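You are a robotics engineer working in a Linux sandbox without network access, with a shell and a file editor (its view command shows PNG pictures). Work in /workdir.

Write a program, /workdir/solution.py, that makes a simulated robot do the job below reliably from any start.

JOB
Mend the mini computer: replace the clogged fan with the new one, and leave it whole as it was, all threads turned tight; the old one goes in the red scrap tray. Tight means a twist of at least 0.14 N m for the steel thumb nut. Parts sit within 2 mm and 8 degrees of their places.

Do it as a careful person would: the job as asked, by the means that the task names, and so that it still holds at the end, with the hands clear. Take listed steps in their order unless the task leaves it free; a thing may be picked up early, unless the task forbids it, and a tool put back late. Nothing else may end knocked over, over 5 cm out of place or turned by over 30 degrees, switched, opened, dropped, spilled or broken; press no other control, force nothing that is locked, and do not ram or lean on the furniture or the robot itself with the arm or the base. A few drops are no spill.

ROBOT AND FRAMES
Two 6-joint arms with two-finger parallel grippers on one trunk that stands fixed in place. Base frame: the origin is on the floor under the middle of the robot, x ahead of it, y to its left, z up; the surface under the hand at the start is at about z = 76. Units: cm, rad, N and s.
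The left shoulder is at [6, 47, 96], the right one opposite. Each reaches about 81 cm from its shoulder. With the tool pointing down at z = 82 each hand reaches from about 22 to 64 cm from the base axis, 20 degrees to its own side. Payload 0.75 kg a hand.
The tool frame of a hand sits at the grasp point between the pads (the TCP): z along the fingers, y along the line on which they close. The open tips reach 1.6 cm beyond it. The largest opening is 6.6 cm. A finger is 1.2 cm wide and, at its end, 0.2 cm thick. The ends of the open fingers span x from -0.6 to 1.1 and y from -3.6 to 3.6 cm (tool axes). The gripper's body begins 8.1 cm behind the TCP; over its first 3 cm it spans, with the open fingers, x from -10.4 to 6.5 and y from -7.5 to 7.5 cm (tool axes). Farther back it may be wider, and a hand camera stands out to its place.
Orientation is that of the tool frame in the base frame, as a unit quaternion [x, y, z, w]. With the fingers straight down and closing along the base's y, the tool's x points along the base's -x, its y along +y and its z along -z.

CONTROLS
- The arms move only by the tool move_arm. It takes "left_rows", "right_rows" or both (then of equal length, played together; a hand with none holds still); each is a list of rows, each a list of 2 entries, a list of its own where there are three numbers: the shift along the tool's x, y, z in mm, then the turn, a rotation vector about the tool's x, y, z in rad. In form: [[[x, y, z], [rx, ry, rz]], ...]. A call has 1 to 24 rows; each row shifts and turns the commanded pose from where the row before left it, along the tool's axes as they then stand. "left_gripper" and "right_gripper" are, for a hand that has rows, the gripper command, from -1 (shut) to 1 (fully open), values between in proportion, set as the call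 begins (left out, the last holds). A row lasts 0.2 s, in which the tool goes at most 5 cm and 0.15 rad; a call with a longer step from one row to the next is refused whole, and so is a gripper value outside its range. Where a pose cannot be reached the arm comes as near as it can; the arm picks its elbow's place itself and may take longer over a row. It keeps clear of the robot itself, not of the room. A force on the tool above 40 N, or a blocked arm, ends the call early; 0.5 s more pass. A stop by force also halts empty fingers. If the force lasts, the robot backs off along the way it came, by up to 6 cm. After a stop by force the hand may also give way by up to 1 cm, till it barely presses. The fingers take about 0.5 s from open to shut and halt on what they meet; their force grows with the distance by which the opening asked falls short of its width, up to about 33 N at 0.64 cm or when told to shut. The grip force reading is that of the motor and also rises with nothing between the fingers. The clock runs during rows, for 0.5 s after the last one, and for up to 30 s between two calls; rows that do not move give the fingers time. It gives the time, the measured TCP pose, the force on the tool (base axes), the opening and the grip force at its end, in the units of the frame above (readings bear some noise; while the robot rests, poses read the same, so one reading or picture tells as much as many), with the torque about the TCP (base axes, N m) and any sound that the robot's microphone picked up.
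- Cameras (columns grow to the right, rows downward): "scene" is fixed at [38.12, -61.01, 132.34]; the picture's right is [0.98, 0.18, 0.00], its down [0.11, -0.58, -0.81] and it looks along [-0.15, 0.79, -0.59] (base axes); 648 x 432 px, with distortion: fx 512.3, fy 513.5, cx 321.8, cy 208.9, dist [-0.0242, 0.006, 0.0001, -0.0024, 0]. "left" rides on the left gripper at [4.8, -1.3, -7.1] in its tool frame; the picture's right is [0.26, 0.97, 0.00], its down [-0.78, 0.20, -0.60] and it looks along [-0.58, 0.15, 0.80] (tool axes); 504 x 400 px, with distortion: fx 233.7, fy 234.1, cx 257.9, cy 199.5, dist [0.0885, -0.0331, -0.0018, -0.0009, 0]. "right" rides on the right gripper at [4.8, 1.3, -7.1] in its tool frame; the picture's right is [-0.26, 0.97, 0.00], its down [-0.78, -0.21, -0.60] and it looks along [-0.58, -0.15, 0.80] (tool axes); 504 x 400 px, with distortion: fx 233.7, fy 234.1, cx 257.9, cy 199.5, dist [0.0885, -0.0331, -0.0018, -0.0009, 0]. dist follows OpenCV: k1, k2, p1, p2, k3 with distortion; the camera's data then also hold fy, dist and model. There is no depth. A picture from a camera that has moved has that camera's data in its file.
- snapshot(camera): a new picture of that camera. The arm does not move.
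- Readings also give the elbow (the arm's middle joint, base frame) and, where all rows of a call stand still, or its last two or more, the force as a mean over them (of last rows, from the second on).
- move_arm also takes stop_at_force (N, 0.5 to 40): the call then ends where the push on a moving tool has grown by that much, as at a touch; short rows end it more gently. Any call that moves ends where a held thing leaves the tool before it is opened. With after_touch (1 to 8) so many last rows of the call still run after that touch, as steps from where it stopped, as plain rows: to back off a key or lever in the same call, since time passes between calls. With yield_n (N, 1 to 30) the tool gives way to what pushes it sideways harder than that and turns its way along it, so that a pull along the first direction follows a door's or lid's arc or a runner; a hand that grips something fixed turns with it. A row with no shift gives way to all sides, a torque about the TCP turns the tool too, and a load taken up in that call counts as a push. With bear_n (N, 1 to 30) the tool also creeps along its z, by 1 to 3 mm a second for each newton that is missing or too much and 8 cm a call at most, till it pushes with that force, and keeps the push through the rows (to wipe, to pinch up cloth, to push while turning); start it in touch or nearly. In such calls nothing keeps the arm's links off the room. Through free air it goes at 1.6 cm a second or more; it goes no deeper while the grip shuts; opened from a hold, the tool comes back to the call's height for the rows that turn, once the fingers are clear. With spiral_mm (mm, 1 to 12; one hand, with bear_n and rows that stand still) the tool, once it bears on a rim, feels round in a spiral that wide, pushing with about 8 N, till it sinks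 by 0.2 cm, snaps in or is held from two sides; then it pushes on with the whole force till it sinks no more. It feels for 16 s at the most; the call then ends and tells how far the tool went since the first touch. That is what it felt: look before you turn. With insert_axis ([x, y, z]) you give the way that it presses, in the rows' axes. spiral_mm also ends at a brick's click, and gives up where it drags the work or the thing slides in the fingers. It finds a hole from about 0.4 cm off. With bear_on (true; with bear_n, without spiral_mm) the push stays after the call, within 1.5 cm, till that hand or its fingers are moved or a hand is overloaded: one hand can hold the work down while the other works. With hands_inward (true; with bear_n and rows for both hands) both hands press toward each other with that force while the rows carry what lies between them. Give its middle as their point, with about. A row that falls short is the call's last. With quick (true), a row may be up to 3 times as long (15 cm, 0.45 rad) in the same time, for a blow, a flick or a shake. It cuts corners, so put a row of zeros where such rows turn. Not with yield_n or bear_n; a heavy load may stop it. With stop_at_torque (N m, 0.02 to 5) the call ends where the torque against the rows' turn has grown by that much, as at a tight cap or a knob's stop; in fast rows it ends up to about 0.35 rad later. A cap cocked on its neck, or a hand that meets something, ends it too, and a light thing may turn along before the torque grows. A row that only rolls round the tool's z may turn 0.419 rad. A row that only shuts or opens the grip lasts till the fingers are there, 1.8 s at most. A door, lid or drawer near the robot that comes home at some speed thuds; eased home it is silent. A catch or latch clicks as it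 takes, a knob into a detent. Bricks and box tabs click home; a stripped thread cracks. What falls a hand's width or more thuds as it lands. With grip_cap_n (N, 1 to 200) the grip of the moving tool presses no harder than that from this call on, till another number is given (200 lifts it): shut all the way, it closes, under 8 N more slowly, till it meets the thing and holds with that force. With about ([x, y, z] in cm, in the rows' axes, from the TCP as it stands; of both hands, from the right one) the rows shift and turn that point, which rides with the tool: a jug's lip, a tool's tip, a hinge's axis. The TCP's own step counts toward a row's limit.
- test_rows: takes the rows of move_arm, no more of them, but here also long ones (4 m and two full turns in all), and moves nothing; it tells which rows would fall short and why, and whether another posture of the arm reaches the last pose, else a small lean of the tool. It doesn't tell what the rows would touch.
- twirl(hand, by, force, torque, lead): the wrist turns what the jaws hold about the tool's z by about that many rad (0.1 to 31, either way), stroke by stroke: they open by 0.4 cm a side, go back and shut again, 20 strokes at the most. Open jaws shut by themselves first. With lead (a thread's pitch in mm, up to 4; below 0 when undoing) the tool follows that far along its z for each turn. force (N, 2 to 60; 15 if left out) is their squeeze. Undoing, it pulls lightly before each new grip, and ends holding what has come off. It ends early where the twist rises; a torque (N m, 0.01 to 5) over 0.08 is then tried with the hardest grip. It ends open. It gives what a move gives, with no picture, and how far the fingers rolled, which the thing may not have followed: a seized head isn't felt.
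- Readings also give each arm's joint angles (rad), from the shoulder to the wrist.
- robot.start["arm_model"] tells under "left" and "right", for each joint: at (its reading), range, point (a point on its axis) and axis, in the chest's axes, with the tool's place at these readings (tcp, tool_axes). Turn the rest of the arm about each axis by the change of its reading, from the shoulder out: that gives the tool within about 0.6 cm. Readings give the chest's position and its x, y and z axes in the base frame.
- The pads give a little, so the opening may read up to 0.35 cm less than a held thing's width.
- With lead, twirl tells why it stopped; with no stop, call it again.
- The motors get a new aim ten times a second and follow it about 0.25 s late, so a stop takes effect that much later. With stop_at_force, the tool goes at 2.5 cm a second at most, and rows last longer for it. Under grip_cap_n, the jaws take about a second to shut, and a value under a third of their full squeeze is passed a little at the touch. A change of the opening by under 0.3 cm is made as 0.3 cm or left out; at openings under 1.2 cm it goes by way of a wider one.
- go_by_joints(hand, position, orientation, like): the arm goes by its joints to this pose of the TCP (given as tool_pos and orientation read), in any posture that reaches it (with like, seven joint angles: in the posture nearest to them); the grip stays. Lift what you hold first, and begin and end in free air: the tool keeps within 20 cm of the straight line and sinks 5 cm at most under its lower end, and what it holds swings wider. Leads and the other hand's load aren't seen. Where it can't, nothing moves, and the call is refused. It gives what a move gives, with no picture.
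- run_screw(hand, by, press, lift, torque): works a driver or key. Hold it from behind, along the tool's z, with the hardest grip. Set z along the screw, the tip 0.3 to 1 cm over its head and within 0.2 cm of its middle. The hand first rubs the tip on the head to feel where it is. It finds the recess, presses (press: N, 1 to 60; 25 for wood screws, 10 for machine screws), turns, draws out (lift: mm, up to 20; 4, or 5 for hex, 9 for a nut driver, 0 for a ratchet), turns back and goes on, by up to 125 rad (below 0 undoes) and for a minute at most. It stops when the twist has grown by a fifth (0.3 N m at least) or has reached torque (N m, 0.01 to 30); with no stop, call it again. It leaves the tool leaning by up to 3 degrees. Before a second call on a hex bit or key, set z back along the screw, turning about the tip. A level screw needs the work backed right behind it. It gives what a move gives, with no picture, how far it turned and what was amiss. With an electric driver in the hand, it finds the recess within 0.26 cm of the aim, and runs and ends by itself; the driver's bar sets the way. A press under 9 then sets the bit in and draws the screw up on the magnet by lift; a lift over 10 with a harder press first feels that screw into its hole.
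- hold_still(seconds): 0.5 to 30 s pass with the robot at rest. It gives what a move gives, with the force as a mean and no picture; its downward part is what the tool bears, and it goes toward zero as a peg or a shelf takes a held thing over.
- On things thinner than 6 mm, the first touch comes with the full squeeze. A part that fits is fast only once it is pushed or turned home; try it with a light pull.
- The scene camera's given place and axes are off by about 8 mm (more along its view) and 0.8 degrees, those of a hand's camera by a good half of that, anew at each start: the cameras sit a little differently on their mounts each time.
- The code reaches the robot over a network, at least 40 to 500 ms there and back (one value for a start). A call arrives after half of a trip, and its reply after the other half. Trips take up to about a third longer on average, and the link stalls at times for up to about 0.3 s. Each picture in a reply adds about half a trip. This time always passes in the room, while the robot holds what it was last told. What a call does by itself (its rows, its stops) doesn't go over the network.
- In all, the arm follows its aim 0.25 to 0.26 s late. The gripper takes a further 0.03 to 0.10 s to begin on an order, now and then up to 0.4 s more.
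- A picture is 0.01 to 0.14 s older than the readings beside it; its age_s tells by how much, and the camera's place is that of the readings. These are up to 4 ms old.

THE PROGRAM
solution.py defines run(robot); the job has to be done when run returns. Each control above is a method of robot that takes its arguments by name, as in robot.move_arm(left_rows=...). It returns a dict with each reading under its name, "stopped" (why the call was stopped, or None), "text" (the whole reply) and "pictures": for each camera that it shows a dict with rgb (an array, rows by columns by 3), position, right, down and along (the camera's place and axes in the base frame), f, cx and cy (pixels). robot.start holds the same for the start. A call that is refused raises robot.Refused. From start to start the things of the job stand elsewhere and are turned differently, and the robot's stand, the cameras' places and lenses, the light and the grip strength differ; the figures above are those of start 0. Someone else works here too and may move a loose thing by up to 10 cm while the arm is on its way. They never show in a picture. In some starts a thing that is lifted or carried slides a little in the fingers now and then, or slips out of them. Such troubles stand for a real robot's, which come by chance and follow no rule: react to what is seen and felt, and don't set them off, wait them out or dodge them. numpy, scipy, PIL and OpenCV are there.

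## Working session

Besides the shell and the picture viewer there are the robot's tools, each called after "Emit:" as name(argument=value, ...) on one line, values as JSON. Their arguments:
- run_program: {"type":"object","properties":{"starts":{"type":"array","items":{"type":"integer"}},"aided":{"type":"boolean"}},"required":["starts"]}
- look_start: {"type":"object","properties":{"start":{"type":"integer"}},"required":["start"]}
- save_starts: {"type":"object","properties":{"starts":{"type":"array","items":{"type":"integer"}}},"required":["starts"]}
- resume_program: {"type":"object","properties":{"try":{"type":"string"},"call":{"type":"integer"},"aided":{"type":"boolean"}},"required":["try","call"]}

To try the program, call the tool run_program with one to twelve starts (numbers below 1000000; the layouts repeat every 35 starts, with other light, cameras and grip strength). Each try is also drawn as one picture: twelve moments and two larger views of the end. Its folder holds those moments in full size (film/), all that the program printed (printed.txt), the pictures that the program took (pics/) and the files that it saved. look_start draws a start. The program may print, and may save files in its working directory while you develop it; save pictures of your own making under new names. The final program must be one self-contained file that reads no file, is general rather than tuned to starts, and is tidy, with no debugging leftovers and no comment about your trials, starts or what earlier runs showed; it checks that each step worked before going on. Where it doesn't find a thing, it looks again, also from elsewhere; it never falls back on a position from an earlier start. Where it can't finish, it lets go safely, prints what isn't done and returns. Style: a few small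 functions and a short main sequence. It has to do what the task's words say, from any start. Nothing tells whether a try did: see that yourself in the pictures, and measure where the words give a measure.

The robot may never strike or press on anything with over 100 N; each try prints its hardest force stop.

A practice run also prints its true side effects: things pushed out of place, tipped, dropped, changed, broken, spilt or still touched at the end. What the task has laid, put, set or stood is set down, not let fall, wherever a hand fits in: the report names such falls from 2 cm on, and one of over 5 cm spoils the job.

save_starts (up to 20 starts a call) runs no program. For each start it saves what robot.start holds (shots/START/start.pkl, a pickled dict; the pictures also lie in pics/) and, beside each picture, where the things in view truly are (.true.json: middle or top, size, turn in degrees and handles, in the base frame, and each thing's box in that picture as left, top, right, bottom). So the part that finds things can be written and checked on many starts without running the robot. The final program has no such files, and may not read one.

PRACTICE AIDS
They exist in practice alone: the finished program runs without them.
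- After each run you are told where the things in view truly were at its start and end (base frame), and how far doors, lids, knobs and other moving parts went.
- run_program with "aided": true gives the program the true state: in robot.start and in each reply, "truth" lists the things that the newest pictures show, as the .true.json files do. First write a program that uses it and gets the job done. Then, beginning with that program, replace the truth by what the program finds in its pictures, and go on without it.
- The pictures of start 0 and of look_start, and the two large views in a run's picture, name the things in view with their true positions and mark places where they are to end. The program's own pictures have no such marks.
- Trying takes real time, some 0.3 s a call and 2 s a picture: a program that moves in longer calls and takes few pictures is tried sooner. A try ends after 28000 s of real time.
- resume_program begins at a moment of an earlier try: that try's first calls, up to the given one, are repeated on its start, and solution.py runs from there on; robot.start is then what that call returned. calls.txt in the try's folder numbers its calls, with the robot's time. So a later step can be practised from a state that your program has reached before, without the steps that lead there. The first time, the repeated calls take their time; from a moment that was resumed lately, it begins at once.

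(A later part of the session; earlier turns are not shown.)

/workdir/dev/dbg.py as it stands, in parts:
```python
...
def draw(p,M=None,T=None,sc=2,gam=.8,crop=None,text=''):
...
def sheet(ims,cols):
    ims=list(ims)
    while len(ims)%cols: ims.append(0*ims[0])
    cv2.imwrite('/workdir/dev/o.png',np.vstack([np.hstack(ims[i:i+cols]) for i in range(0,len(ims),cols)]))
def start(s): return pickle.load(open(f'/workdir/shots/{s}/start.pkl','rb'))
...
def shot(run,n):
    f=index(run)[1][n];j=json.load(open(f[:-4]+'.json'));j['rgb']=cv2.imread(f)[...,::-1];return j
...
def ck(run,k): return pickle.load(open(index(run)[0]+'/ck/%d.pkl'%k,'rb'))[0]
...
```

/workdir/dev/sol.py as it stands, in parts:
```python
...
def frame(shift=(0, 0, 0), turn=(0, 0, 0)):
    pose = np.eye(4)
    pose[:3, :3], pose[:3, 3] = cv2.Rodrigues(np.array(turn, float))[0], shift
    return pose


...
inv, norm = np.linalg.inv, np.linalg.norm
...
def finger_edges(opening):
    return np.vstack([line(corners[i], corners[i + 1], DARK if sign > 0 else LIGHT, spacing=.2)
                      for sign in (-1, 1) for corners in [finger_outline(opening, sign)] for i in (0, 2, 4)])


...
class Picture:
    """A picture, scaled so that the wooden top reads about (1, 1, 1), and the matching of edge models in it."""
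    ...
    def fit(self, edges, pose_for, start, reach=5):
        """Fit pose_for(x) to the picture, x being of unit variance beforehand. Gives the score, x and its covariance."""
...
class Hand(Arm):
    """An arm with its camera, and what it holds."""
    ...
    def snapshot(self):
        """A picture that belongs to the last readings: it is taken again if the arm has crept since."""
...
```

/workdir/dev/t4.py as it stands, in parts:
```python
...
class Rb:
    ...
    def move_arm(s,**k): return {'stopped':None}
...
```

View /workdir/dev/o.png

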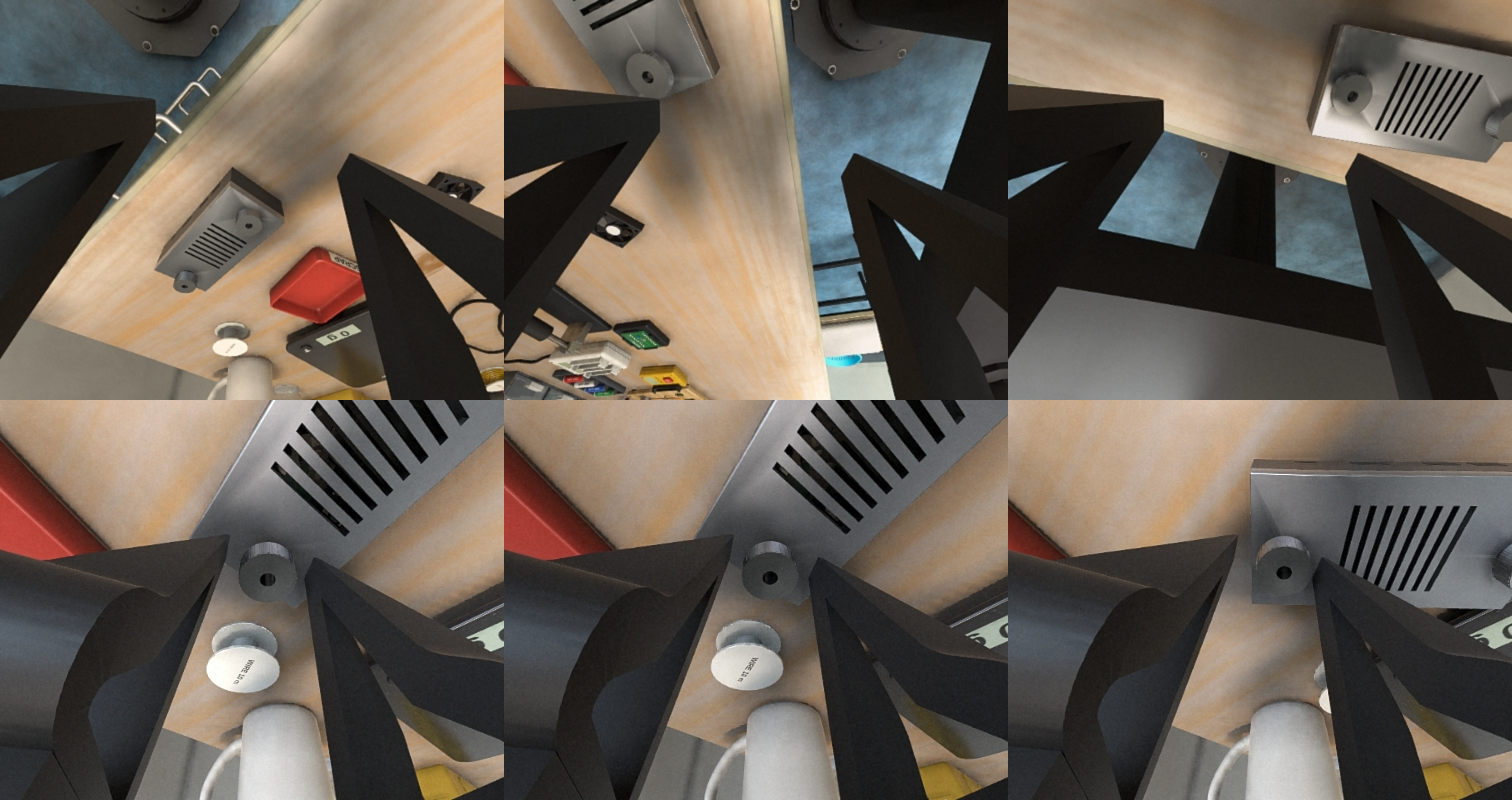

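```bash
cd /workdir; cat > solution.py <<'E'
def show(r,tag):
    print(tag,r.get('left_tool_pos'),r.get('left_ft_force'),r.get('left_wrist_torque'),r.get('left_grip_width'),[(x['name'][:8],x['centre'],x['yaw'],x['tilt']) for x in r.get('truth',[]) if 'centre' in x and x['name'] in('steel thumb nut','mini computer case')])
def run(robot):
    show(robot.start,'start')
    show(robot.snapshot(camera='left'),'snap')
    for i in range(4):
        show(robot.move_arm(left_rows=[[[0,0,-2],[0,0,0]]]*2),'up')
        show(robot.snapshot(camera='left'),'snap')
E
cd dev; cat > q.py <<'E'
from dbg import *
b=ck('034_start7',0);h=b.hands[0]
ims=[]
for n in (6,10,15):
    p=Picture(shot('034_start7',n));edges=finger_edges(6.6);mount=h.mount;doubt=np.diag([.25,.25,.45,.005,.005,.005])
    fits=[p.fit(edges,lambda x:inv(mount@frame(*np.split(doubt@x,2))),[a,c,0,0,0,0],12) for a in (-2.4,-.8,.8,2.4) for c in (-2.4,-.8,.8,2.4)]
    s,x,_=max(fits,key=lambda f:f[0]);print(n,s,x)
    ims.append(draw(p,edges,inv(mount@frame(*np.split(doubt@x,2))),2)[:600])
sheet(ims[:2],2)
E
python q.py
```

```text
6 0.48028289070825514 [-0.57  2.81  0.89 -0.47 -0.18  0.28]
10 0.43839692275338765 [-0.29  2.61  1.41 -0.44 -0.11  0.14]
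15 0.500663350382908 [-0.32  2.65  1.33 -0.44 -0.12  0.2 ]
```

Emit:
resume_program(try="034_start3", call=144, aided=true)

```text
start 3: the program ran to its end; ended at 258 s after 9 calls; force stops 0; side effects: mc nut1 is still touched; picture: runs/035_start3/film.png
truly, at the start (base frame, cm): mini computer case middle [42.7, 7.8, 78.1], turned -86.0 degrees; vented lid middle [42.7, 7.8, 78.9], turned -86.0 degrees; new fan middle [29.6, 9.8, 76.5], turned -67.0 degrees; steel thumb nut middle [42.4, 12.6, 80.0], turned -86.0 degrees; steel thumb nut middle [43.0, 3.0, 80.0], turned -86.0 degrees; red scrap tray top [33.8, -6.8, 76.4], turned -109.0 degrees; red scrap tray middle [33.8, -6.8, 77.1], turned -109.0 degrees; empty white reel middle [48.5, -4.5, 77.2], turned -70.0 degrees; mug middle [58.0, -12.0, 80.7], turned -120.0 degrees; kitchen scale tare button middle [57.4, 2.5, 77.9], slid to -0.0 (shut 0.0, open 0.2); lid middle [72.0, -13.0, 97.0], turned -70.0 degrees; water bottle middle [72.0, -13.0, 86.6], turned -70.0 degrees; top desk drawer middle [43.5, 3.1, 61.8], slid to 0.0 (shut 0.0, open 36.0); kitchen scale middle [66.0, 8.0, 76.9], turned -90.0 degrees
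truly, at the end (base frame, cm): mini computer case middle [42.5, 7.7, 78.1], turned -84.0 degrees; vented lid middle [42.5, 7.7, 78.9], turned -84.0 degrees; new fan middle [29.6, 9.8, 76.5], turned -67.0 degrees; steel thumb nut middle [41.9, 12.5, 80.0], turned -84.0 degrees; steel thumb nut middle [42.7, 3.4, 81.6], turned -38.0 degrees; clogged fan middle [42.5, 7.7, 77.9], turned -84.0 degrees; red scrap tray top [33.8, -6.8, 76.4], turned -109.0 degrees; empty white reel middle [48.5, -4.5, 77.2], turned -70.0 degrees; red scrap tray middle [33.8, -6.8, 77.1], turned -109.0 degrees; kitchen scale tare button middle [57.4, 2.5, 77.9], slid to -0.0 (shut 0.0, open 0.2); top desk drawer middle [43.5, 3.1, 61.8], slid to 0.0 (shut 0.0, open 36.0); mug middle [58.0, -12.0, 80.7], turned -120.0 degrees; kitchen scale middle [66.0, 8.0, 76.9], turned -90.0 degrees; water bottle middle [72.0, -13.0, 86.6], turned -70.0 degrees; lid middle [72.0, -13.0, 97.0], turned -70.0 degrees; soldering iron lead middle [72.3, 26.6, 76.6]
truly, parts that move: kitchen scale tare button slides from 0 (shut) to 2 (open) mm: -0 at the start, -0 to -0 on the way, -0 at the end; top desk drawer slides from 0 (shut) to 360 (open) mm: 0 at the start, 0 to 0 on the way, 0 at the end; soldering switch slides from 0 (shut) to 12 (open) mm: 0 at the start, 0 to 0 on the way, 0 at the end
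start [42.77, 2.15, 82.03] [7.7, -9.8, -0.4] [0.14, 0.13, 0.03] 1.93 [('mini com', [42.5, 7.7, 78.1], -84.0, 0), ('steel th', [41.9, 12.5, 80.0], -84.0, 0), ('steel th', [43.0, 3.1, 81.2], -37.0, 1)]
snap None None None None [('mini com', [42.5, 7.7, 78.1], -84.0, 0), ('steel th', [41.9, 12.5, 80.0], -84.0, 0), ('steel th', [43.0, 3.1, 81.1], -37.0, 1)]
up [42.67, 2.27, 81.93] [-1.0, 1.2, -2.6] [-0.2, -0.14, 0.0] 1.93 [('mini com', [42.5, 7.7, 78.1], -84.0, 0), ('steel th', [41.9, 12.5, 80.0], -84.0, 0), ('steel th', [42.9, 3.2, 81.1], -37.0, 1)]
snap None None None None [('mini com', [42.5, 7.7, 78.1], -84.0, 0), ('steel th', [41.9, 12.5, 80.0], -84.0, 0), ('steel th', [42.9, 3.2, 81.1], -37.0, 1)]
up [42.59, 2.35, 82.01] [2.0, -1.4, -3.7] [-0.19, -0.14, -0.02] 1.93 [('mini com', [42.5, 7.7, 78.1], -84.0, 0), ('steel th', [41.9, 12.5, 80.0], -84.0, 0), ('steel th', [42.8, 3.3, 81.2], -37.0, 1)]
snap None None None None [('mini com', [42.5, 7.7, 78.1], -84.0, 0), ('steel th', [41.9, 12.5, 80.0], -84.0, 0), ('steel th', [42.8, 3.3, 81.2], -37.0, 1)]
up [42.54, 2.44, 82.08] [1.7, -2.6, -4.4] [-0.18, -0.17, -0.02] 1.93 [('mini com', [42.5, 7.7, 78.1], -84.0, 0), ('steel th', [41.9, 12.5, 80.0], -84.0, 0), ('steel th', [42.8, 3.4, 81.2], -37.0, 2)]
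snap None None None None [('mini com', [42.5, 7.7, 78.1], -84.0, 0), ('steel th', [41.9, 12.5, 80.0], -84.0, 0), ('steel th', [42.8, 3.4, 81.2], -37.0, 2)]
up [42.48, 2.46, 82.39] [-2.0, 1.6, -4.5] [-0.19, -0.18, -0.01] 1.93 [('mini com', [42.5, 7.7, 78.1], -84.0, 0), ('steel th', [41.9, 12.5, 80.0], -84.0, 0), ('steel th', [42.7, 3.4, 81.6], -37.0, 2)]
snap None None None None [('mini com', [42.5, 7.7, 78.1], -84.0, 0), ('steel th', [41.9, 12.5, 80.0], -84.0, 0), ('steel th', [42.7, 3.4, 81.6], -38.0, 2)]
```

View /workdir/dev/o.png

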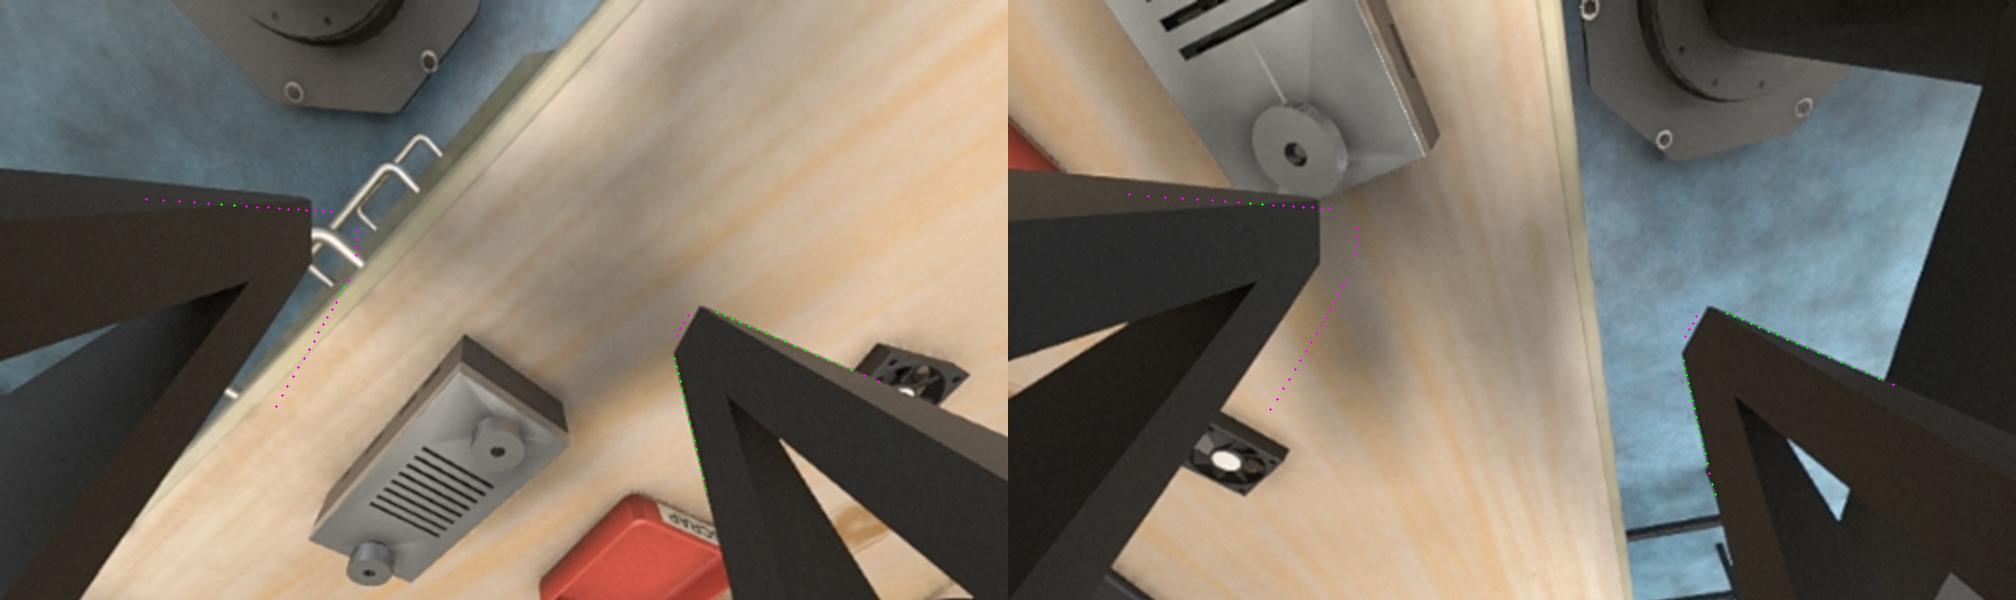

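```bash
cd /workdir; cat > solution.py <<'E'
def show(r,tag):
    print(tag,r.get('stopped') and r['stopped'][:60],r.get('left_joint angles',[0]*7)[6],r.get('left_ft_force'),r.get('left_wrist_torque'),[(x['name'][:4],x['centre'][2],x['yaw']) for x in r.get('truth',[]) if 'centre' in x and x['name'] in('steel thumb nut','mini computer case')])
def run(robot):
    show(robot.start,'start')
    for th in (.03,.05,.07,.09):
        r=robot.move_arm(left_rows=[[[0,0,0],[0,0,-.4]]]*3,stop_at_torque=th);show(r,th)
        show(robot.snapshot(camera='left'),'snap')
E
cd dev; cat > q.py <<'E'
from dbg import *
b=ck('034_start7',0);h=b.hands[0]
for n in (6,10,15):
    s=shot('034_start7',n);p=Picture(s);edges=finger_edges(6.6);mount=h.mount;doubt=np.diag([.25,.25,.45,.005,.005,.005])
    fits=[p.fit(edges,lambda x:inv(mount@frame(*np.split(doubt@x,2))),[a,c,d,0,0,0],12) for a in (-2.4,-.8,.8,2.4) for c in (-2.4,-.8,.8,2.4,4) for d in (-3,-1.5,0,1.5,3)]
    sc,x,_=max(fits,key=lambda f:f[0]);print(n,sc,x,s['f'],s['cx'],s['cy'])
# all start pictures
for st in range(35):
    S=start(st)
    for side in ('left','right'):
        class R: start=S
        h=Hand(R,side);p=Picture(S['pictures'][side]);mount=h.mount
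        fits=[p.fit(edges,lambda x:inv(mount@frame(*np.split(doubt@x,2))),[a,c,d,0,0,0],12) for a in (-2.4,-.8,.8,2.4) for c in (-2.4,-.8,.8,2.4) for d in (0,-2,2)]
        sc,x,_=max(fits,key=lambda f:f[0]);s0=max(f[0] for f in fits[::3])
        if s0<.8 or np.abs(x).max()>2.2: print(st,side,'%.2f %.2f'%(s0,sc),x)
E
python q.py
```

```text
6 0.9029969275540263 [ 0.66  1.92  3.36 -0.22  0.42 -0.8 ] 233.7 257.9 199.5
10 0.8913491956452823 [ 0.67  1.92  3.36 -0.24  0.41 -0.82] 233.7 257.9 199.5
15 0.970267942748366 [ 0.67  1.92  3.36 -0.2   0.42 -0.79] 233.7 257.9 199.5
4 left 0.66 0.66 [-0.15  0.39 -0.03 -0.12  0.04  0.02]
7 left 0.50 0.96 [ 0.66  1.91  3.37 -0.21  0.42 -0.8 ]
9 right 0.69 0.69 [-0.45  0.23  2.65  0.07 -0.15  0.51]
12 right 0.61 0.85 [-0.65  1.35  2.42 -0.24 -0.35  0.4 ]
13 left 0.90 0.91 [ 2.26  0.33 -0.5  -0.12  0.42  0.43]
13 right 0.77 0.77 [ 0.26  0.17  0.67  0.1  -0.06  0.71]
17 right 0.78 0.79 [ 0.54 -1.59  1.72  0.41  0.08  0.75]
21 right 0.67 0.67 [-0.1   0.64 -1.09 -0.11 -0.12  0.  ]
25 right 0.75 0.75 [-0.45  0.32  1.06 -0.03 -0.16  0.37]
26 left 0.50 0.93 [ 3.56 -0.7   1.98  0.02  0.68  0.27]
30 left 0.93 0.93 [-0.54  1.38  2.52 -0.22  0.05 -0.46]
31 left 0.93 0.93 [-0.72  2.36 -0.31 -0.5  -0.04 -0.09]
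32 right 0.93 0.93 [-0.38  0.5   2.28 -0.15 -0.15  0.16]
```

Emit:
resume_program(try="034_start3", call=153, aided=true)

```text
start 3: the program ran to its end; ended at 272 s after 8 calls; force stops 0; side effects: mc nut1 is still touched; picture: runs/036_start3/film.png
truly, at the start (base frame, cm): mini computer case middle [42.7, 7.8, 78.1], turned -86.0 degrees; vented lid middle [42.7, 7.8, 78.9], turned -86.0 degrees; new fan middle [29.6, 9.8, 76.5], turned -67.0 degrees; steel thumb nut middle [42.4, 12.6, 80.0], turned -86.0 degrees; steel thumb nut middle [43.0, 3.0, 80.0], turned -86.0 degrees; red scrap tray top [33.8, -6.8, 76.4], turned -109.0 degrees; red scrap tray middle [33.8, -6.8, 77.1], turned -109.0 degrees; empty white reel middle [48.5, -4.5, 77.2], turned -70.0 degrees; mug middle [58.0, -12.0, 80.7], turned -120.0 degrees; kitchen scale tare button middle [57.4, 2.5, 77.9], slid to -0.0 (shut 0.0, open 0.2); lid middle [72.0, -13.0, 97.0], turned -70.0 degrees; water bottle middle [72.0, -13.0, 86.6], turned -70.0 degrees; top desk drawer middle [43.5, 3.1, 61.8], slid to 0.0 (shut 0.0, open 36.0); kitchen scale middle [66.0, 8.0, 76.9], turned -90.0 degrees
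truly, at the end (base frame, cm): mini computer case middle [41.6, 7.6, 78.1], turned -71.0 degrees; vented lid middle [41.6, 7.6, 78.9], turned -71.0 degrees; new fan middle [29.6, 9.8, 76.5], turned -67.0 degrees; steel thumb nut middle [40.0, 12.1, 80.0], turned -71.0 degrees; steel thumb nut middle [43.2, 3.1, 80.5], turned 165.0 degrees; red scrap tray top [33.8, -6.8, 76.4], turned -109.0 degrees; empty white reel middle [48.5, -4.5, 77.2], turned -70.0 degrees; red scrap tray middle [33.8, -6.8, 77.1], turned -109.0 degrees; kitchen scale tare button middle [57.4, 2.5, 77.9], slid to -0.0 (shut 0.0, open 0.2); top desk drawer middle [43.5, 3.1, 61.8], slid to 0.0 (shut 0.0, open 36.0); mug middle [58.0, -12.0, 80.7], turned -120.0 degrees; kitchen scale middle [66.0, 8.0, 76.9], turned -90.0 degrees; water bottle middle [72.0, -13.0, 86.6], turned -70.0 degrees; lid middle [72.0, -13.0, 97.0], turned -70.0 degrees; soldering iron lead middle [72.3, 26.6, 76.6]; middle desk drawer middle [43.5, 3.1, 40.3], slid to 0.0 (shut 0.0, open 36.0)
truly, parts that move: kitchen scale tare button slides from 0 (shut) to 2 (open) mm: -0 at the start, -0 to -0 on the way, -0 at the end; top desk drawer slides from 0 (shut) to 360 (open) mm: 0 at the start, 0 to 0 on the way, 0 at the end; middle desk drawer slides from 0 (shut) to 360 (open) mm: 0 at the start, 0 to 0 on the way, 0 at the end
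start None -2.798 [5.7, -7.1, 8.7] [0.16, 0.29, 0.05] [('mini', 78.1, -83.0), ('stee', 80.0, -83.0), ('stee', 80.5, -38.0)]
0.03 stopped in row 3 (left hand): the torque grew by the amount  -2.646 [-4.1, 6.4, -0.1] [-0.31, -0.06, 0.02] [('mini', 78.1, -71.0), ('stee', 80.0, -70.0), ('stee', 80.5, -40.0)]
snap None 0 None None [('mini', 78.1, -71.0), ('stee', 80.0, -71.0), ('stee', 80.5, -40.0)]
0.05 None -1.463 [2.7, -2.5, 0.9] [0.18, 0.14, -0.02] [('mini', 78.1, -71.0), ('stee', 80.0, -71.0), ('stee', 80.5, 28.0)]
snap None 0 None None [('mini', 78.1, -71.0), ('stee', 80.0, -71.0), ('stee', 80.5, 28.0)]
0.07 None -0.272 [0.0, 2.4, 0.4] [0.13, 0.0, -0.04] [('mini', 78.1, -71.0), ('stee', 80.0, -71.0), ('stee', 80.5, 96.0)]
snap None 0 None None [('mini', 78.1, -71.0), ('stee', 80.0, -71.0), ('stee', 80.5, 97.0)]
0.09 None 0.929 [2.7, -3.9, 1.9] [0.15, 0.16, -0.01] [('mini', 78.1, -71.0), ('stee', 80.0, -71.0), ('stee', 80.5, 165.0)]
snap None 0 None None [('mini', 78.1, -71.0), ('stee', 80.0, -71.0), ('stee', 80.5, 165.0)]
```

Emit:
resume_program(try="034_start3", call=113, aided=true)

```text
start 3: the program ran to its end; ended at 206 s after 8 calls; force stops 0; side effects: mc nut1 is still touched; picture: runs/037_start3/film.png
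truly, at the start (base frame, cm): mini computer case middle [42.7, 7.8, 78.1], turned -86.0 degrees; vented lid middle [42.7, 7.8, 78.9], turned -86.0 degrees; new fan middle [29.6, 9.8, 76.5], turned -67.0 degrees; steel thumb nut middle [42.4, 12.6, 80.0], turned -86.0 degrees; steel thumb nut middle [43.0, 3.0, 80.0], turned -86.0 degrees; red scrap tray top [33.8, -6.8, 76.4], turned -109.0 degrees; red scrap tray middle [33.8, -6.8, 77.1], turned -109.0 degrees; empty white reel middle [48.5, -4.5, 77.2], turned -70.0 degrees; mug middle [58.0, -12.0, 80.7], turned -120.0 degrees; kitchen scale tare button middle [57.4, 2.5, 77.9], slid to -0.0 (shut 0.0, open 0.2); lid middle [72.0, -13.0, 97.0], turned -70.0 degrees; water bottle middle [72.0, -13.0, 86.6], turned -70.0 degrees; top desk drawer middle [43.5, 3.1, 61.8], slid to 0.0 (shut 0.0, open 36.0); kitchen scale middle [66.0, 8.0, 76.9], turned -90.0 degrees
truly, at the end (base frame, cm): mini computer case middle [42.5, 7.8, 78.1], turned -84.0 degrees; vented lid middle [42.5, 7.8, 78.9], turned -84.0 degrees; new fan middle [29.6, 9.8, 76.5], turned -67.0 degrees; steel thumb nut middle [42.0, 12.6, 80.0], turned -84.0 degrees; steel thumb nut middle [43.0, 3.0, 80.4], turned -7.0 degrees; red scrap tray top [33.8, -6.8, 76.4], turned -109.0 degrees; empty white reel middle [48.5, -4.5, 77.2], turned -70.0 degrees; red scrap tray middle [33.8, -6.8, 77.1], turned -109.0 degrees; kitchen scale tare button middle [57.4, 2.5, 77.9], slid to -0.0 (shut 0.0, open 0.2); top desk drawer middle [43.5, 3.1, 61.8], slid to 0.0 (shut 0.0, open 36.0); mug middle [58.0, -12.0, 80.7], turned -120.0 degrees; kitchen scale middle [66.0, 8.0, 76.9], turned -90.0 degrees; water bottle middle [72.0, -13.0, 86.6], turned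 -70.0 degrees; lid middle [72.0, -13.0, 97.0], turned -70.0 degrees; soldering iron lead middle [72.3, 26.6, 76.6]; middle desk drawer middle [43.5, 3.1, 40.3], slid to 0.0 (shut 0.0, open 36.0)
truly, parts that move: kitchen scale tare button slides from 0 (shut) to 2 (open) mm: -0 at the start, -0 to -0 on the way, -0 at the end; top desk drawer slides from 0 (shut) to 360 (open) mm: 0 at the start, 0 to 0 on the way, 0 at the end; soldering switch slides from 0 (shut) to 12 (open) mm: 0 at the start, 0 to 0 on the way, 0 at the end; middle desk drawer slides from 0 (shut) to 360 (open) mm: 0 at the start, 0 to 0 on the way, 0 at the end
start None -2.796 [4.1, -5.2, 7.7] [0.02, 0.17, 0.04] [('mini', 78.1, -84.0), ('stee', 80.0, -84.0), ('stee', 80.3, 80.0)]
0.03 None -1.606 [-0.6, 2.8, 5.4] [0.03, 0.03, -0.04] [('mini', 78.1, -84.0), ('stee', 80.0, -84.0), ('stee', 80.4, 148.0)]
snap None 0 None None [('mini', 78.1, -84.0), ('stee', 80.0, -84.0), ('stee', 80.4, 148.0)]
0.05 None -0.41 [-3.1, 3.8, 7.3] [-0.16, 0.02, -0.03] [('mini', 78.1, -84.0), ('stee', 80.0, -84.0), ('stee', 80.4, -144.0)]
snap None 0 None None [('mini', 78.1, -84.0), ('stee', 80.0, -84.0), ('stee', 80.4, -144.0)]
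0.07 None 0.794 [-0.3, 0.2, 8.4] [-0.05, -0.07, -0.04] [('mini', 78.1, -84.0), ('stee', 80.0, -84.0), ('stee', 80.4, -75.0)]
snap None 0 None None [('mini', 78.1, -84.0), ('stee', 80.0, -84.0), ('stee', 80.4, -75.0)]
0.09 None 1.991 [-0.1, -1.0, 5.2] [0.15, 0.16, 0.01] [('mini', 78.1, -84.0), ('stee', 80.0, -84.0), ('stee', 80.4, -7.0)]
snap None 0 None None [('mini', 78.1, -84.0), ('stee', 80.0, -84.0), ('stee', 80.4, -7.0)]
```

```bash
cd /workdir/runs; sed -n '/=== STEP 5 /,/=== STEP 6/p' 034_start1/log.txt | grep -v "press\|rest " | cut -c1-170 | tail -32; sed -n '/=== STEP 7 /,$p' 034_start1/log.txt | grep -v "press\|rest " | cut -c1-175
```

```text
 350  517.5 === STEP 5 scrap_old_fan
 350  517.5 pass_on  old fan right
 350  517.5   park  left 
 356  533.6     set_down  left [34.   -1.    1.57]
 357  533.6       load left old fan s 0.73 n 71 [ 0.01 -0.01  2.19] at [34.1  -0.94 79.41] tilt 2.4 err [-0.4  -0.04  0.11] -0.9 tilt 1
 359  536.5       release  left 3.5
 361  538.4         grip left 4.8 4.76
 363  540.4       look left old fan True s 0.77 n 92 [33.78 -0.5   1.56] err [-0.32  0.1   0.  ] 0.6 tilt 0 tool [0.17 1.09 6.22]
 363  540.4 take  right old fan [0.   0.38 1.95]
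 367  553.5   grip right 5.5 5.52
 367  553.5   approach  right old fan [0.   0.38 1.95] 1.25
 369  563.8     find  right old fan
 370  563.8       look right old fan True s 0.81 n 105 [33.86 -0.78  1.57] err [-0.24 -0.18  0.  ] 1.2 tilt 0 tool [-0.04  0.73  6.28]
 372  566.7     look right old fan True s 0.82 n 105 [33.78 -0.83  1.57] err [-0.32 -0.23  0.  ] 1.2 tilt 0 tool [0.38 0.38 3.29]
 374  568.4     look right old fan True s 0.83 n 105 [33.8  -0.86  1.57] err [-0.3  -0.26  0.  ] 1.1 tilt 0 tool [-0.16  0.49  2.58]
 376  570.2     look right old fan True s 0.83 n 105 [33.77 -0.86  1.57] err [-0.33 -0.26  0.  ] 1.1 tilt 0 tool [-0.14  0.54  2.67]
 378  572.0     look right old fan True s 0.84 n 105 [33.67 -0.87  1.57] err [-0.43 -0.27  0.  ] 1.2 tilt 0 tool [-0.09  0.54  2.72]
 380  573.8     look right old fan True s 0.85 n 105 [33.67 -0.84  1.57] err [-0.43 -0.24  0.  ] 1.2 tilt 0 tool [-0.12  0.4   2.85]
 382  575.7   look right old fan True s 0.83 n 105 [33.66 -0.88  1.57] err [-0.44 -0.28  0.  ] 1.2 tilt 0 tool [0.08 0.39 2.22]
 383  577.1   grip right 0 3.88
 383  577.1 approach  right tray [ 0.   -0.37  2.62] 3
 385  581.8   find  right tray
 386  581.8     look right tray True s 0.72 n 26 [ 34.52 -19.14  -1.46] err [-0.48 -0.14  0.  ] 1.3 tilt 0 tool [-0.74 -0.38 10.2 ]
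 387  585.7   !! move_arm [] stopped in row 10 (right hand): the held thing left the tool; the commanded pose is now the measured one []
 387  585.7 PRINT scrap_old_fan: stopped in row 10 (right hand): the held thing left the tool; the commanded pose is now the measured one
 387  585.7 recover 
 389  587.6   grip left 5.76 5.76
 392  591.2   grip right 1.0 1.0
 393  593.1 === STEP 6 fit_new_fan
 440  656.5 === STEP 7 put_on_lid
 440  656.5 take_upright  lid 
 440  656.5   take  left lid [-0.38  0.    1.9 ]
 441  657.5     grip left 7.3 6.56
 441  657.5     approach  left lid [-0.38  0.    1.9 ] 1.1
 445  666.1       find  left lid
 446  666.1         look left lid True s 0.87 n 236 [36.07 30.    0.05] err [-0.03  0.1   0.  ] 0.6 tilt 0 tool [-0.62 -0.21  7.01]
 448  669.5       look left lid True s 0.83 n 237 [36.09 29.94  0.05] err [-0.01  0.04  0.  ] 0.7 tilt 0 tool [-0.52  0.34  3.18]
 450  671.3       look left lid True s 0.83 n 236 [36.11 29.99  0.05] err [0.01 0.09 0.  ] 0.8 tilt 0 tool [-0.65  0.15  3.03]
 452  673.3       look left lid True s 0.85 n 236 [36.03 29.98  0.05] err [-0.07  0.08  0.  ] 0.8 tilt 0 tool [-0.53  0.26  2.86]
 454  675.2       look left lid True s 0.82 n 236 [36.02 29.93  0.04] err [-0.08  0.03  0.  ] 0.6 tilt 0 tool [-0.58  0.1   2.91]
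 456  677.0       look left lid True s 0.83 n 236 [36.07 29.97  0.05] err [-0.03  0.07  0.  ] 0.6 tilt 0 tool [-0.61  0.22  2.9 ]
 458  679.0     look left lid True s 0.82 n 231 [36.05 30.    0.05] err [-0.05  0.1   0.  ] 0.7 tilt 0 tool [-0.49  0.11  1.9 ]
 459  681.0     grip left 0 5.72
 459  681.0 approach  left case [-0.57 -0.    6.2 ] 1.2 0
 463  689.0   find  left case
 464  689.0     look left case False s 0.18 n 60 [43.89 13.3  -0.08] err [-0.11  0.4   0.  ] 0.3 tilt 0 tool [-0.17 -0.19  7.65]
 468  696.0     look left case False s 0.00 n 0 [43.89 13.3  -0.08] err [-0.11  0.4   0.  ] 0.3 tilt 0 tool [-1.85  1.36 15.7 ]
 470  701.7     look left case False s 0.04 n 16 [43.89 13.3  -0.08] err [-0.11  0.4   0.  ] 0.3 tilt 0 tool [ 0.03 -2.6  15.16]
 473  711.5     look left case False s 0.00 n 0 [43.89 13.3  -0.08] err [-0.11  0.4   0.  ] 0.3 tilt 0 tool [ 2.47  0.97 15.63]
 474  716.0       !! move_arm ['heard: thud'] stopped in row 12 (left hand): the held thing left the tool; the commanded pose is now the measured one ['heard']
 474  716.0 PRINT put_on_lid: stopped in row 12 (left hand): the held thing left the tool; the commanded pose is now the measured one
 474  716.0 recover 
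 476  718.0   grip left 1.0 1.0
 479  721.4   grip right 2.0 2.0
 480  722.8 take_upright  lid 
 480  722.8   take  left lid [0.38 0.   1.9 ]
 481  724.0     grip left 7.3 6.6
 481  724.0     approach  left lid [0.38 0.   1.9 ] 1.1
 485  733.6       find  left lid
 486  733.6         look left lid True s 0.88 n 211 [36.72 23.16  1.48] err [-0.08  0.06  0.  ] 0.6 tilt 0 tool [1.03 1.04 6.92]
 490  740.3       look left lid True s 0.87 n 238 [36.55 23.18  1.47] err [-0.25  0.08  0.  ] 0.5 tilt 0 tool [ 0.35 -0.1   2.9 ]
 492  742.3     look left lid True s 0.85 n 236 [36.55 23.23  1.48] err [-0.25  0.13  0.  ] 0.5 tilt 0 tool [0.31 0.08 1.87]
 493  744.4     grip left 0 5.72
 493  744.4 approach  left case [0.27 0.   6.17] 1.2 0
 497  754.0   find  left case
 498  754.0     look left case False s 0.06 n 48 [43.89 13.3  -0.08] err [-0.11  0.4   0.  ] 0.3 tilt 0 tool [0.26 0.02 7.42]
 501  758.6     look left case False s 0.02 n 2 [43.89 13.3  -0.08] err [-0.11  0.4   0.  ] 0.3 tilt 0 tool [-2.08  1.69 15.43]
 503  764.4     look left case False s 0.03 n 16 [43.89 13.3  -0.08] err [-0.11  0.4   0.  ] 0.3 tilt 0 tool [-0.28 -2.65 15.65]
 506  773.8     look left case False s 0.00 n 0 [43.89 13.3  -0.08] err [-0.11  0.4   0.  ] 0.3 tilt 0 tool [ 2.52  1.08 15.54]
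 507  779.3       !! move_arm ['heard: thud'] stopped in row 17 (left hand): the held thing left the tool; the commanded pose is now the measured one ['heard']
 507  779.3 PRINT put_on_lid: stopped in row 17 (left hand): the held thing left the tool; the commanded pose is now the measured one
 507  779.3 recover 
 509  781.1   grip left 1.0 1.0
 512  784.5   grip right 3.0 3.0
 513  785.9 take_upright  lid 
 513  785.9   take  left lid [0.38 0.   1.9 ]
 514  787.1     grip left 7.3 6.6
 514  787.1     approach  left lid [0.38 0.   1.9 ] 1.1
 515  789.3       find  left lid
 516  789.3         look left lid True s 0.89 n 252 [32.14 26.82 -0.91] err [-0.36  0.22  0.  ] 0.8 tilt 0 tool [-0.95 -0.15  7.17]
 519  793.7       look left lid True s 0.84 n 237 [32.13 26.92 -0.91] err [-0.37  0.32  0.  ] 0.9 tilt 0 tool [0.44 0.01 3.08]
 521  795.7     look left lid True s 0.80 n 233 [32.12 26.93 -0.91] err [-0.38  0.33  0.  ] 0.9 tilt 0 tool [ 0.22 -0.16  2.01]
 523  797.6     look left lid True s 0.79 n 233 [32.14 26.92 -0.91] err [-0.36  0.32  0.  ] 0.8 tilt 0 tool [ 0.31 -0.09  1.91]
 524  799.5     grip left 0 5.72
 524  799.5 approach  left case [0.31 0.01 6.21] 1.2 0
 527  805.5   find  left case
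 528  805.5     look left case False s 0.07 n 50 [43.89 13.3  -0.08] err [-0.11  0.4   0.  ] 0.3 tilt 0 tool [ 0.47 -0.03  7.48]
 531  810.3     look left case False s 0.00 n 1 [43.89 13.3  -0.08] err [-0.11  0.4   0.  ] 0.3 tilt 0 tool [-2.2   1.6  15.34]
 533  816.0     look left case False s 0.02 n 21 [43.89 13.3  -0.08] err [-0.11  0.4   0.  ] 0.3 tilt 0 tool [-0.26 -2.52 15.56]
 536  825.4     look left case False s 0.00 n 0 [43.89 13.3  -0.08] err [-0.11  0.4   0.  ] 0.3 tilt 0 tool [ 2.66  0.95 15.94]
 539  832.6     spot  case 
 539  832.6 PRINT put_on_lid: the case is not where it was
 539  832.6 recover 
 539  832.6   park  left 
 542  841.2     set_down  left [36.   30.    3.14]
 543  841.2       load left lid s 0.80 n 206 [0.33 0.   1.87] at [35.83 30.13 79.35] tilt 0.9 err [-0.47  0.33  0.05] 0.9 tilt 0
 545  845.7       release  left 3.3
 547  847.7         grip left 6.6 6.6
 549  849.7       look left lid True s 0.83 n 240 [36.13 29.91 -3.14] err [-0.37  0.21  0.  ] 1.0 tilt 0 tool [0.22 0.03 5.16]
 551  852.1   grip right 4.0 4.0
 552  853.5 take_upright  lid 
 552  853.5   take  left lid [0.38 0.   1.9 ]
 553  854.3     grip left 7.3 6.6
 553  854.3     approach  left lid [0.38 0.   1.9 ] 1.1
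 554  856.1       find  left lid
 555  856.1         look left lid True s 0.85 n 238 [36.1  29.95 -3.14] err [-0.4   0.25  0.  ] 1.1 tilt 0 tool [ 0.4  -0.1   6.95]
 557  859.3       look left lid True s 0.79 n 236 [36.3  29.81 -3.14] err [-0.2   0.11  0.  ] 1.1 tilt 0 tool [ 0.67 -0.01  3.06]
 559  861.1       look left lid True s 0.82 n 237 [36.3  29.82 -3.14] err [-0.2   0.12  0.  ] 1.0 tilt 0 tool [0.39 0.08 3.02]
 561  863.1     look left lid True s 0.82 n 232 [36.38 29.82 -3.14] err [-0.12  0.12  0.  ] 1.1 tilt 0 tool [ 0.41 -0.02  1.87]
 562  865.0     grip left 0 5.72
 562  865.0 approach  left case [ 0.38 -0.    6.17] 1.2 0
 567  875.5   find  left case
 568  875.5     look left case False s 0.09 n 50 [44.2  12.75 -0.1 ] err [ 0.2  -0.15  0.  ] -1.0 tilt 0 tool [ 0.36 -0.05  7.54]
 570  880.1     !! move_arm ['heard: thud'] stopped in row 8 (left hand): the held thing left the tool; the commanded pose is now the measured one ['heard']
 570  880.1 PRINT put_on_lid: stopped in row 8 (left hand): the held thing left the tool; the commanded pose is now the measured one
 570  880.1 recover 
 572  881.9   grip left 1.0 1.0
 575  885.1   grip right 5.0 5.0
 576  886.5 PRINT Not done: put on lid, put on nut, tighten nut, put on nut, tighten nut, put case back
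```

```bash
cd /workdir/runs; sed -n '/=== STEP 7 /,$p' 034_start11/log.txt | grep -v "press\|rest " | cut -c1-175 | head -40; sed -n '/=== STEP 6 /,/=== STEP 7/p' 034_start2/log.txt | grep -v "rest " | cut -c1-175
```

```text
 427  758.5 === STEP 7 put_on_lid
 427  758.5 take_upright  lid 
 427  758.5   take  left lid [-0.38  0.    1.9 ]
 428  759.5     grip left 7.3 6.58
 428  759.5     approach  left lid [-0.38  0.    1.9 ] 1.1
 432  770.4       find  left lid
 433  770.4         look left lid True s 0.86 n 249 [35.11 26.77 -0.  ] err [-0.69 -0.23  0.  ] -1.1 tilt 0 tool [-0.28  0.05  7.11]
 435  774.3       look left lid True s 0.84 n 242 [35.09 26.82  0.  ] err [-0.71 -0.18  0.  ] -0.8 tilt 0 tool [-0.44 -0.1   2.95]
 437  776.8     look left lid True s 0.82 n 238 [35.09 26.83  0.  ] err [-0.71 -0.17  0.  ] -1.0 tilt 0 tool [-0.37 -0.01  1.77]
 438  779.2     grip left 0 5.72
 438  779.2 approach  left case [-0.23 -0.    6.1 ] 1.2 0
 442  789.9   find  left case
 443  789.9     look left case True s 0.58 n 104 [50.48  6.38  1.58] err [11.28 -1.12  0.  ] 0.3 tilt 0 tool [ 0.99 11.98  7.32]
 444  792.9 PRINT put_on_lid: a pose is out of reach
 444  792.9 recover 
 444  792.9   park  left 
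 447  800.2     set_down  left [36. 27.  0.]
 448  800.2       load left lid s 0.81 n 211 [0.41 0.01 1.71] at [36.42 26.84 79.81] tilt 1.0 err [-0.58 -0.16  0.11] -1.4 tilt 1
 450  805.8       release  left 3.3
 452  808.1         grip left 6.6 6.6
 454  810.3       look left lid True s 0.86 n 245 [35.87 26.89 -0.  ] err [-0.63 -0.31  0.  ] -1.1 tilt 0 tool [-0.44  0.24  5.21]
 456  813.2   grip right 5.78 5.78
 457  814.8 take_upright  lid 
 457  814.8   pass_on  lid left
 457  814.8     take  left lid [-0.38  0.    1.9 ]
 458  816.0       grip left 7.3 6.6
 458  816.0       approach  left lid [-0.38  0.    1.9 ] 1.1
 459  818.0         find  left lid
 460  818.0           look left lid True s 0.86 n 248 [35.93 26.85 -0.  ] err [-0.57 -0.35  0.  ] -1.1 tilt 0 tool [-0.33  0.04  7.13]
 462  821.9         look left lid True s 0.83 n 245 [35.83 26.84  0.  ] err [-0.67 -0.36  0.  ] -0.8 tilt 0 tool [-0.29 -0.11  2.96]
 464  824.3       look left lid True s 0.81 n 238 [35.85 26.9   0.  ] err [-0.65 -0.3   0.  ] -0.9 tilt 0 tool [-0.36 -0.05  1.82]
 465  826.8       grip left 0 5.72
 465  826.8     park  left 
 467  829.5       set_down  left [36. 27.  0.]
 468  829.5         load left lid s 0.85 n 211 [0.4  0.01 1.74] at [36.12 27.18 79.58] tilt 0.2 err [-0.68 -0.22  0.08] -1.3 tilt 0
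 470  834.9         release  left 3.3
 472  837.3           grip left 6.6 6.6
 474  839.5         look left lid True s 0.85 n 251 [36.05 26.91 -0.01] err [-0.65 -0.29  0.  ] -0.4 tilt 0 tool [-0.1  -0.06  5.32]
 474  839.5   pass_on  lid left
 474  839.5     take  left lid [-0.38  0.    1.9 ]
 366  552.8 === STEP 6 fit_new_fan
 366  552.8 take_upright  new fan
 366  552.8   pass_on  new fan left
 366  552.8     take  right new fan [-0.   -0.76  1.93]
 367  554.9       grip right 5.5 5.49
 367  554.9       approach  right new fan [-0.   -0.76  1.93] 1.22
 369  564.7         find  right new fan
 370  564.7           look right new fan True s 0.78 n 72 [44.11 -1.37 -0.38] err [-0.39  0.13  0.  ] 2.0 tilt 0 tool [ 2.11 -0.91  6.94]
 373  568.6         look right new fan True s 0.80 n 72 [44.11 -1.32 -0.38] err [-0.39  0.18  0.  ] 2.1 tilt 0 tool [-0.1  -0.71  3.43]
 375  570.7       look right new fan True s 0.81 n 72 [44.09 -1.36 -0.38] err [-0.41  0.14  0.  ] 2.2 tilt 0 tool [-0.02 -0.59  2.18]
 377  572.4       look right new fan True s 0.80 n 72 [44.11 -1.4  -0.38] err [-0.39  0.1   0.  ] 2.2 tilt 0 tool [-0.05 -0.87  1.96]
 378  574.1       grip right 0 3.88
 378  574.1     park  right 
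 383  586.8       set_down  right [37.    3.    4.71]
 384  586.8         load right new fan s 0.93 n 53 [ 0.33 -0.01  2.15] at [37.14  2.99 79.5 ] tilt 0.4 err [-0.46 -0.01 -0.1 ] 2.0 tilt 2
 386  591.2         release  right 3.5
 387  592.2           press right 0 F -1.6 z 78.11
 388  593.5           grip right 4.8 4.79
 390  595.5         look right new fan True s 0.80 n 72 [36.98  3.02 -1.58] err [-0.42  0.02  0.  ] 1.4 tilt 0 tool [ 0.06 -0.82  5.67]
 390  595.5   take  left new fan [-0.   -0.38  1.95]
 393  606.6     grip left 5.5 5.49
 393  606.6     approach  left new fan [-0.   -0.38  1.95] 1.25
 398  621.3       find  left new fan
 399  621.3         look left new fan True s 0.88 n 72 [37.22  3.45 -1.59] err [-0.18  0.45  0.  ] 0.7 tilt 0 tool [ 0.4  -0.46  7.43]
 401  624.5       look left new fan True s 0.86 n 72 [37.22  3.42 -1.59] err [-0.18  0.42  0.  ] 0.7 tilt 0 tool [-0.14 -0.07  3.56]
 403  626.1       look left new fan True s 0.87 n 72 [37.18  3.43 -1.59] err [-0.22  0.43  0.  ] 0.8 tilt 0 tool [-0.   -0.24  3.13]
 405  628.0     look left new fan True s 0.88 n 72 [37.16  3.41 -1.59] err [-0.24  0.41  0.  ] 0.7 tilt 0 tool [-0.04 -0.43  2.04]
 406  629.8     grip left 0 3.88
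 406  629.8 approach  left case [0.01 0.3  3.56] 3.3
 409  639.3   find  left case
 410  639.3     look left case True s 0.89 n 207 [38.97 17.06 -0.75] err [-0.23  0.56  0.  ] 1.2 tilt 0 tool [ 0.06  0.1  11.23]
 412  642.9   look left case True s 0.88 n 175 [38.94 16.95 -0.75] err [-0.26  0.45  0.  ] 1.2 tilt 0 tool [0.16 0.25 6.9 ]
 413  642.9 load left new fan s 0.76 n 53 [0.32 0.   2.18] at [39.01 16.78 80.72] tilt 0.7 err [-0.19  0.48 -0.18] 1.3 tilt 1
 415  645.2 look left case True s 0.89 n 164 [38.92 16.88 -0.75] err [-0.28  0.38  0.  ] 1.2 tilt 0 tool [-0.09  0.27  5.02]
 417  647.1 look left case True s 0.85 n 170 [38.9  16.92 -0.75] err [-0.3   0.42  0.  ] 1.1 tilt 0 tool [-0.    0.34  4.25]
 419  650.3 press left 12 F 5.1 z 79.52
 420  651.3 press left 17 F 11.5 z 79.45
 421  652.2 press left 20 F 13.3 z 79.45
 422  653.2 press left 23 F 16.9 z 79.45
 423  654.2 press left 26 F 18.3 z 79.45
 424  655.1 press left 26 F 17.3 z 79.45
 425  656.1 press left 0 F 1.6 z 79.52
 426  656.1 load left new fan s 0.64 n 53 [ 0.37 -0.    2.15] at [38.88 16.85 77.37] tilt 1.6 err [-0.22  0.35 -0.13] 1.2 tilt 1
 428  658.0 look left case True s 0.87 n 164 [38.88 16.94 -0.75] err [-0.22  0.34  0.  ] 0.3 tilt 0 tool [-0.    0.35  4.82]
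 430  659.8 look left case True s 0.84 n 164 [38.85 16.96 -0.74] err [-0.25  0.36  0.  ] 0.3 tilt 0 tool [0.08 0.43 4.33]
 432  661.5 look left case True s 0.82 n 178 [38.84 16.85 -0.75] err [-0.26  0.25  0.  ] 0.3 tilt 0 tool [-0.15  0.34  4.23]
 434  663.3 look left case True s 0.83 n 166 [38.8  16.9  -0.75] err [-0.3  0.3  0. ] 0.2 tilt 0 tool [0.07 0.31 4.25]
 436  666.7 press left 12 F 6.5 z 79.52
 437  667.6 press left 17 F 11.1 z 79.52
 438  668.6 press left 20 F 13.7 z 79.45
 439  669.6   !! move_arm ['heard: snap'] None ['heard']
 439  669.6 press left 23 F 11.7 z 79.42
 439  669.6 release  left 4.5
 440  670.5   press left 0 F -1.2 z 79.42
 441  671.5   grip left 4.8 4.79
 442  673.7 === STEP 7 put_on_lid
```

```bash
cd /workdir/dev; cat > q.py <<'E'
from dbg import *
ims=[cv2.resize(cv2.imread('/workdir/runs/%s/v/%04d.jpg'%(r,n))[:620],None,fx=.66,fy=.66,interpolation=cv2.INTER_AREA) for r,n in (('034_start0',444),('034_start0',447),('034_start0',473),('034_start1',464),('034_start1',498),('034_start11',443))]
sheet(ims,3)
E
python q.py; sed -n '/=== STEP 7 /,/=== STEP 8/p' ../runs/034_start2/log.txt | grep -v "press\|rest " | cut -c1-175 | tail -22
```

```text
 453  688.6     grip left 0 5.74
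 453  688.6 approach  left case [ 0.2 -0.   6.1] 1.2 0
 456  694.6   find  left case
 457  694.6     look left case True s 0.47 n 60 [38.75 17.11 -0.74] err [-0.45  0.51  0.  ] 0.6 tilt 0 tool [ 0.26 -0.18  6.79]
 459  697.0   look left case True s 0.49 n 64 [38.74 17.04 -0.74] err [-0.46  0.44  0.  ] 0.6 tilt 0 tool [0.48 0.07 7.15]
 461  698.8   look left case True s 0.51 n 64 [38.76 17.05 -0.74] err [-0.44  0.45  0.  ] 0.5 tilt 0 tool [0.44 0.04 7.46]
 463  700.5   look left case True s 0.50 n 64 [38.76 17.05 -0.74] err [-0.44  0.45  0.  ] 0.6 tilt 0 tool [0.54 0.05 7.47]
 465  702.2   look left case True s 0.52 n 65 [38.76 17.04 -0.74] err [-0.44  0.44  0.  ] 0.6 tilt 0 tool [0.5  0.03 7.51]
 467  703.9   look left case True s 0.50 n 63 [38.71 17.04 -0.74] err [-0.49  0.44  0.  ] 0.5 tilt 0 tool [ 0.42 -0.01  7.41]
 468  703.9 load left lid s 0.80 n 211 [0.25 0.02 1.8 ] at [38.78 16.65 81.62] tilt 0.2 err [-0.32  0.45 -0.08] 1.4 tilt 1
 470  706.1 look left case True s 0.49 n 63 [38.77 17.02 -0.74] err [-0.43  0.42  0.  ] 0.6 tilt 0 tool [0.61 0.01 6.97]
 472  707.9 look left case True s 0.48 n 61 [38.72 16.97 -0.74] err [-0.48  0.37  0.  ] 0.8 tilt 0 tool [ 0.18 -0.08  6.75]
 474  709.6 look left case True s 0.48 n 61 [38.73 17.   -0.74] err [-0.47  0.4   0.  ] 0.7 tilt 0 tool [ 0.45 -0.05  6.75]
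 476  711.4 look left case True s 0.49 n 63 [38.67 16.96 -0.74] err [-0.53  0.36  0.  ] 0.7 tilt 0 tool [0.32 0.   6.85]
 478  713.1 look left case True s 0.48 n 62 [38.73 16.98 -0.74] err [-0.47  0.38  0.  ] 0.7 tilt 0 tool [ 0.32 -0.04  6.84]
 479  715.0 roll left -1.25 False tw -0.017 F -1.2 q6 -0.00 z 82.84
 481  716.9 load left lid s 0.79 n 211 [0.25 0.01 1.8 ] at [38.81 16.92 80.52] tilt 0.4 err [-0.29  0.32 -0.08] 1.1 tilt 1
 483  718.9 load left lid s 0.79 n 211 [0.25 0.01 1.8 ] at [38.77 16.95 79.9 ] tilt 0.3 err [-0.33  0.35 -0.2 ] 1.1 tilt 1
 485  720.8 load left lid s 0.79 n 211 [0.25 0.01 1.8 ] at [38.67 17.04 79.41] tilt 0.2 err [-0.33  0.34 -0.09] 1.1 tilt 0
 486  722.9 release  left 4
 488  724.8   grip left 6.6 6.61
 489  727.0 === STEP 8 put_on_nut
```

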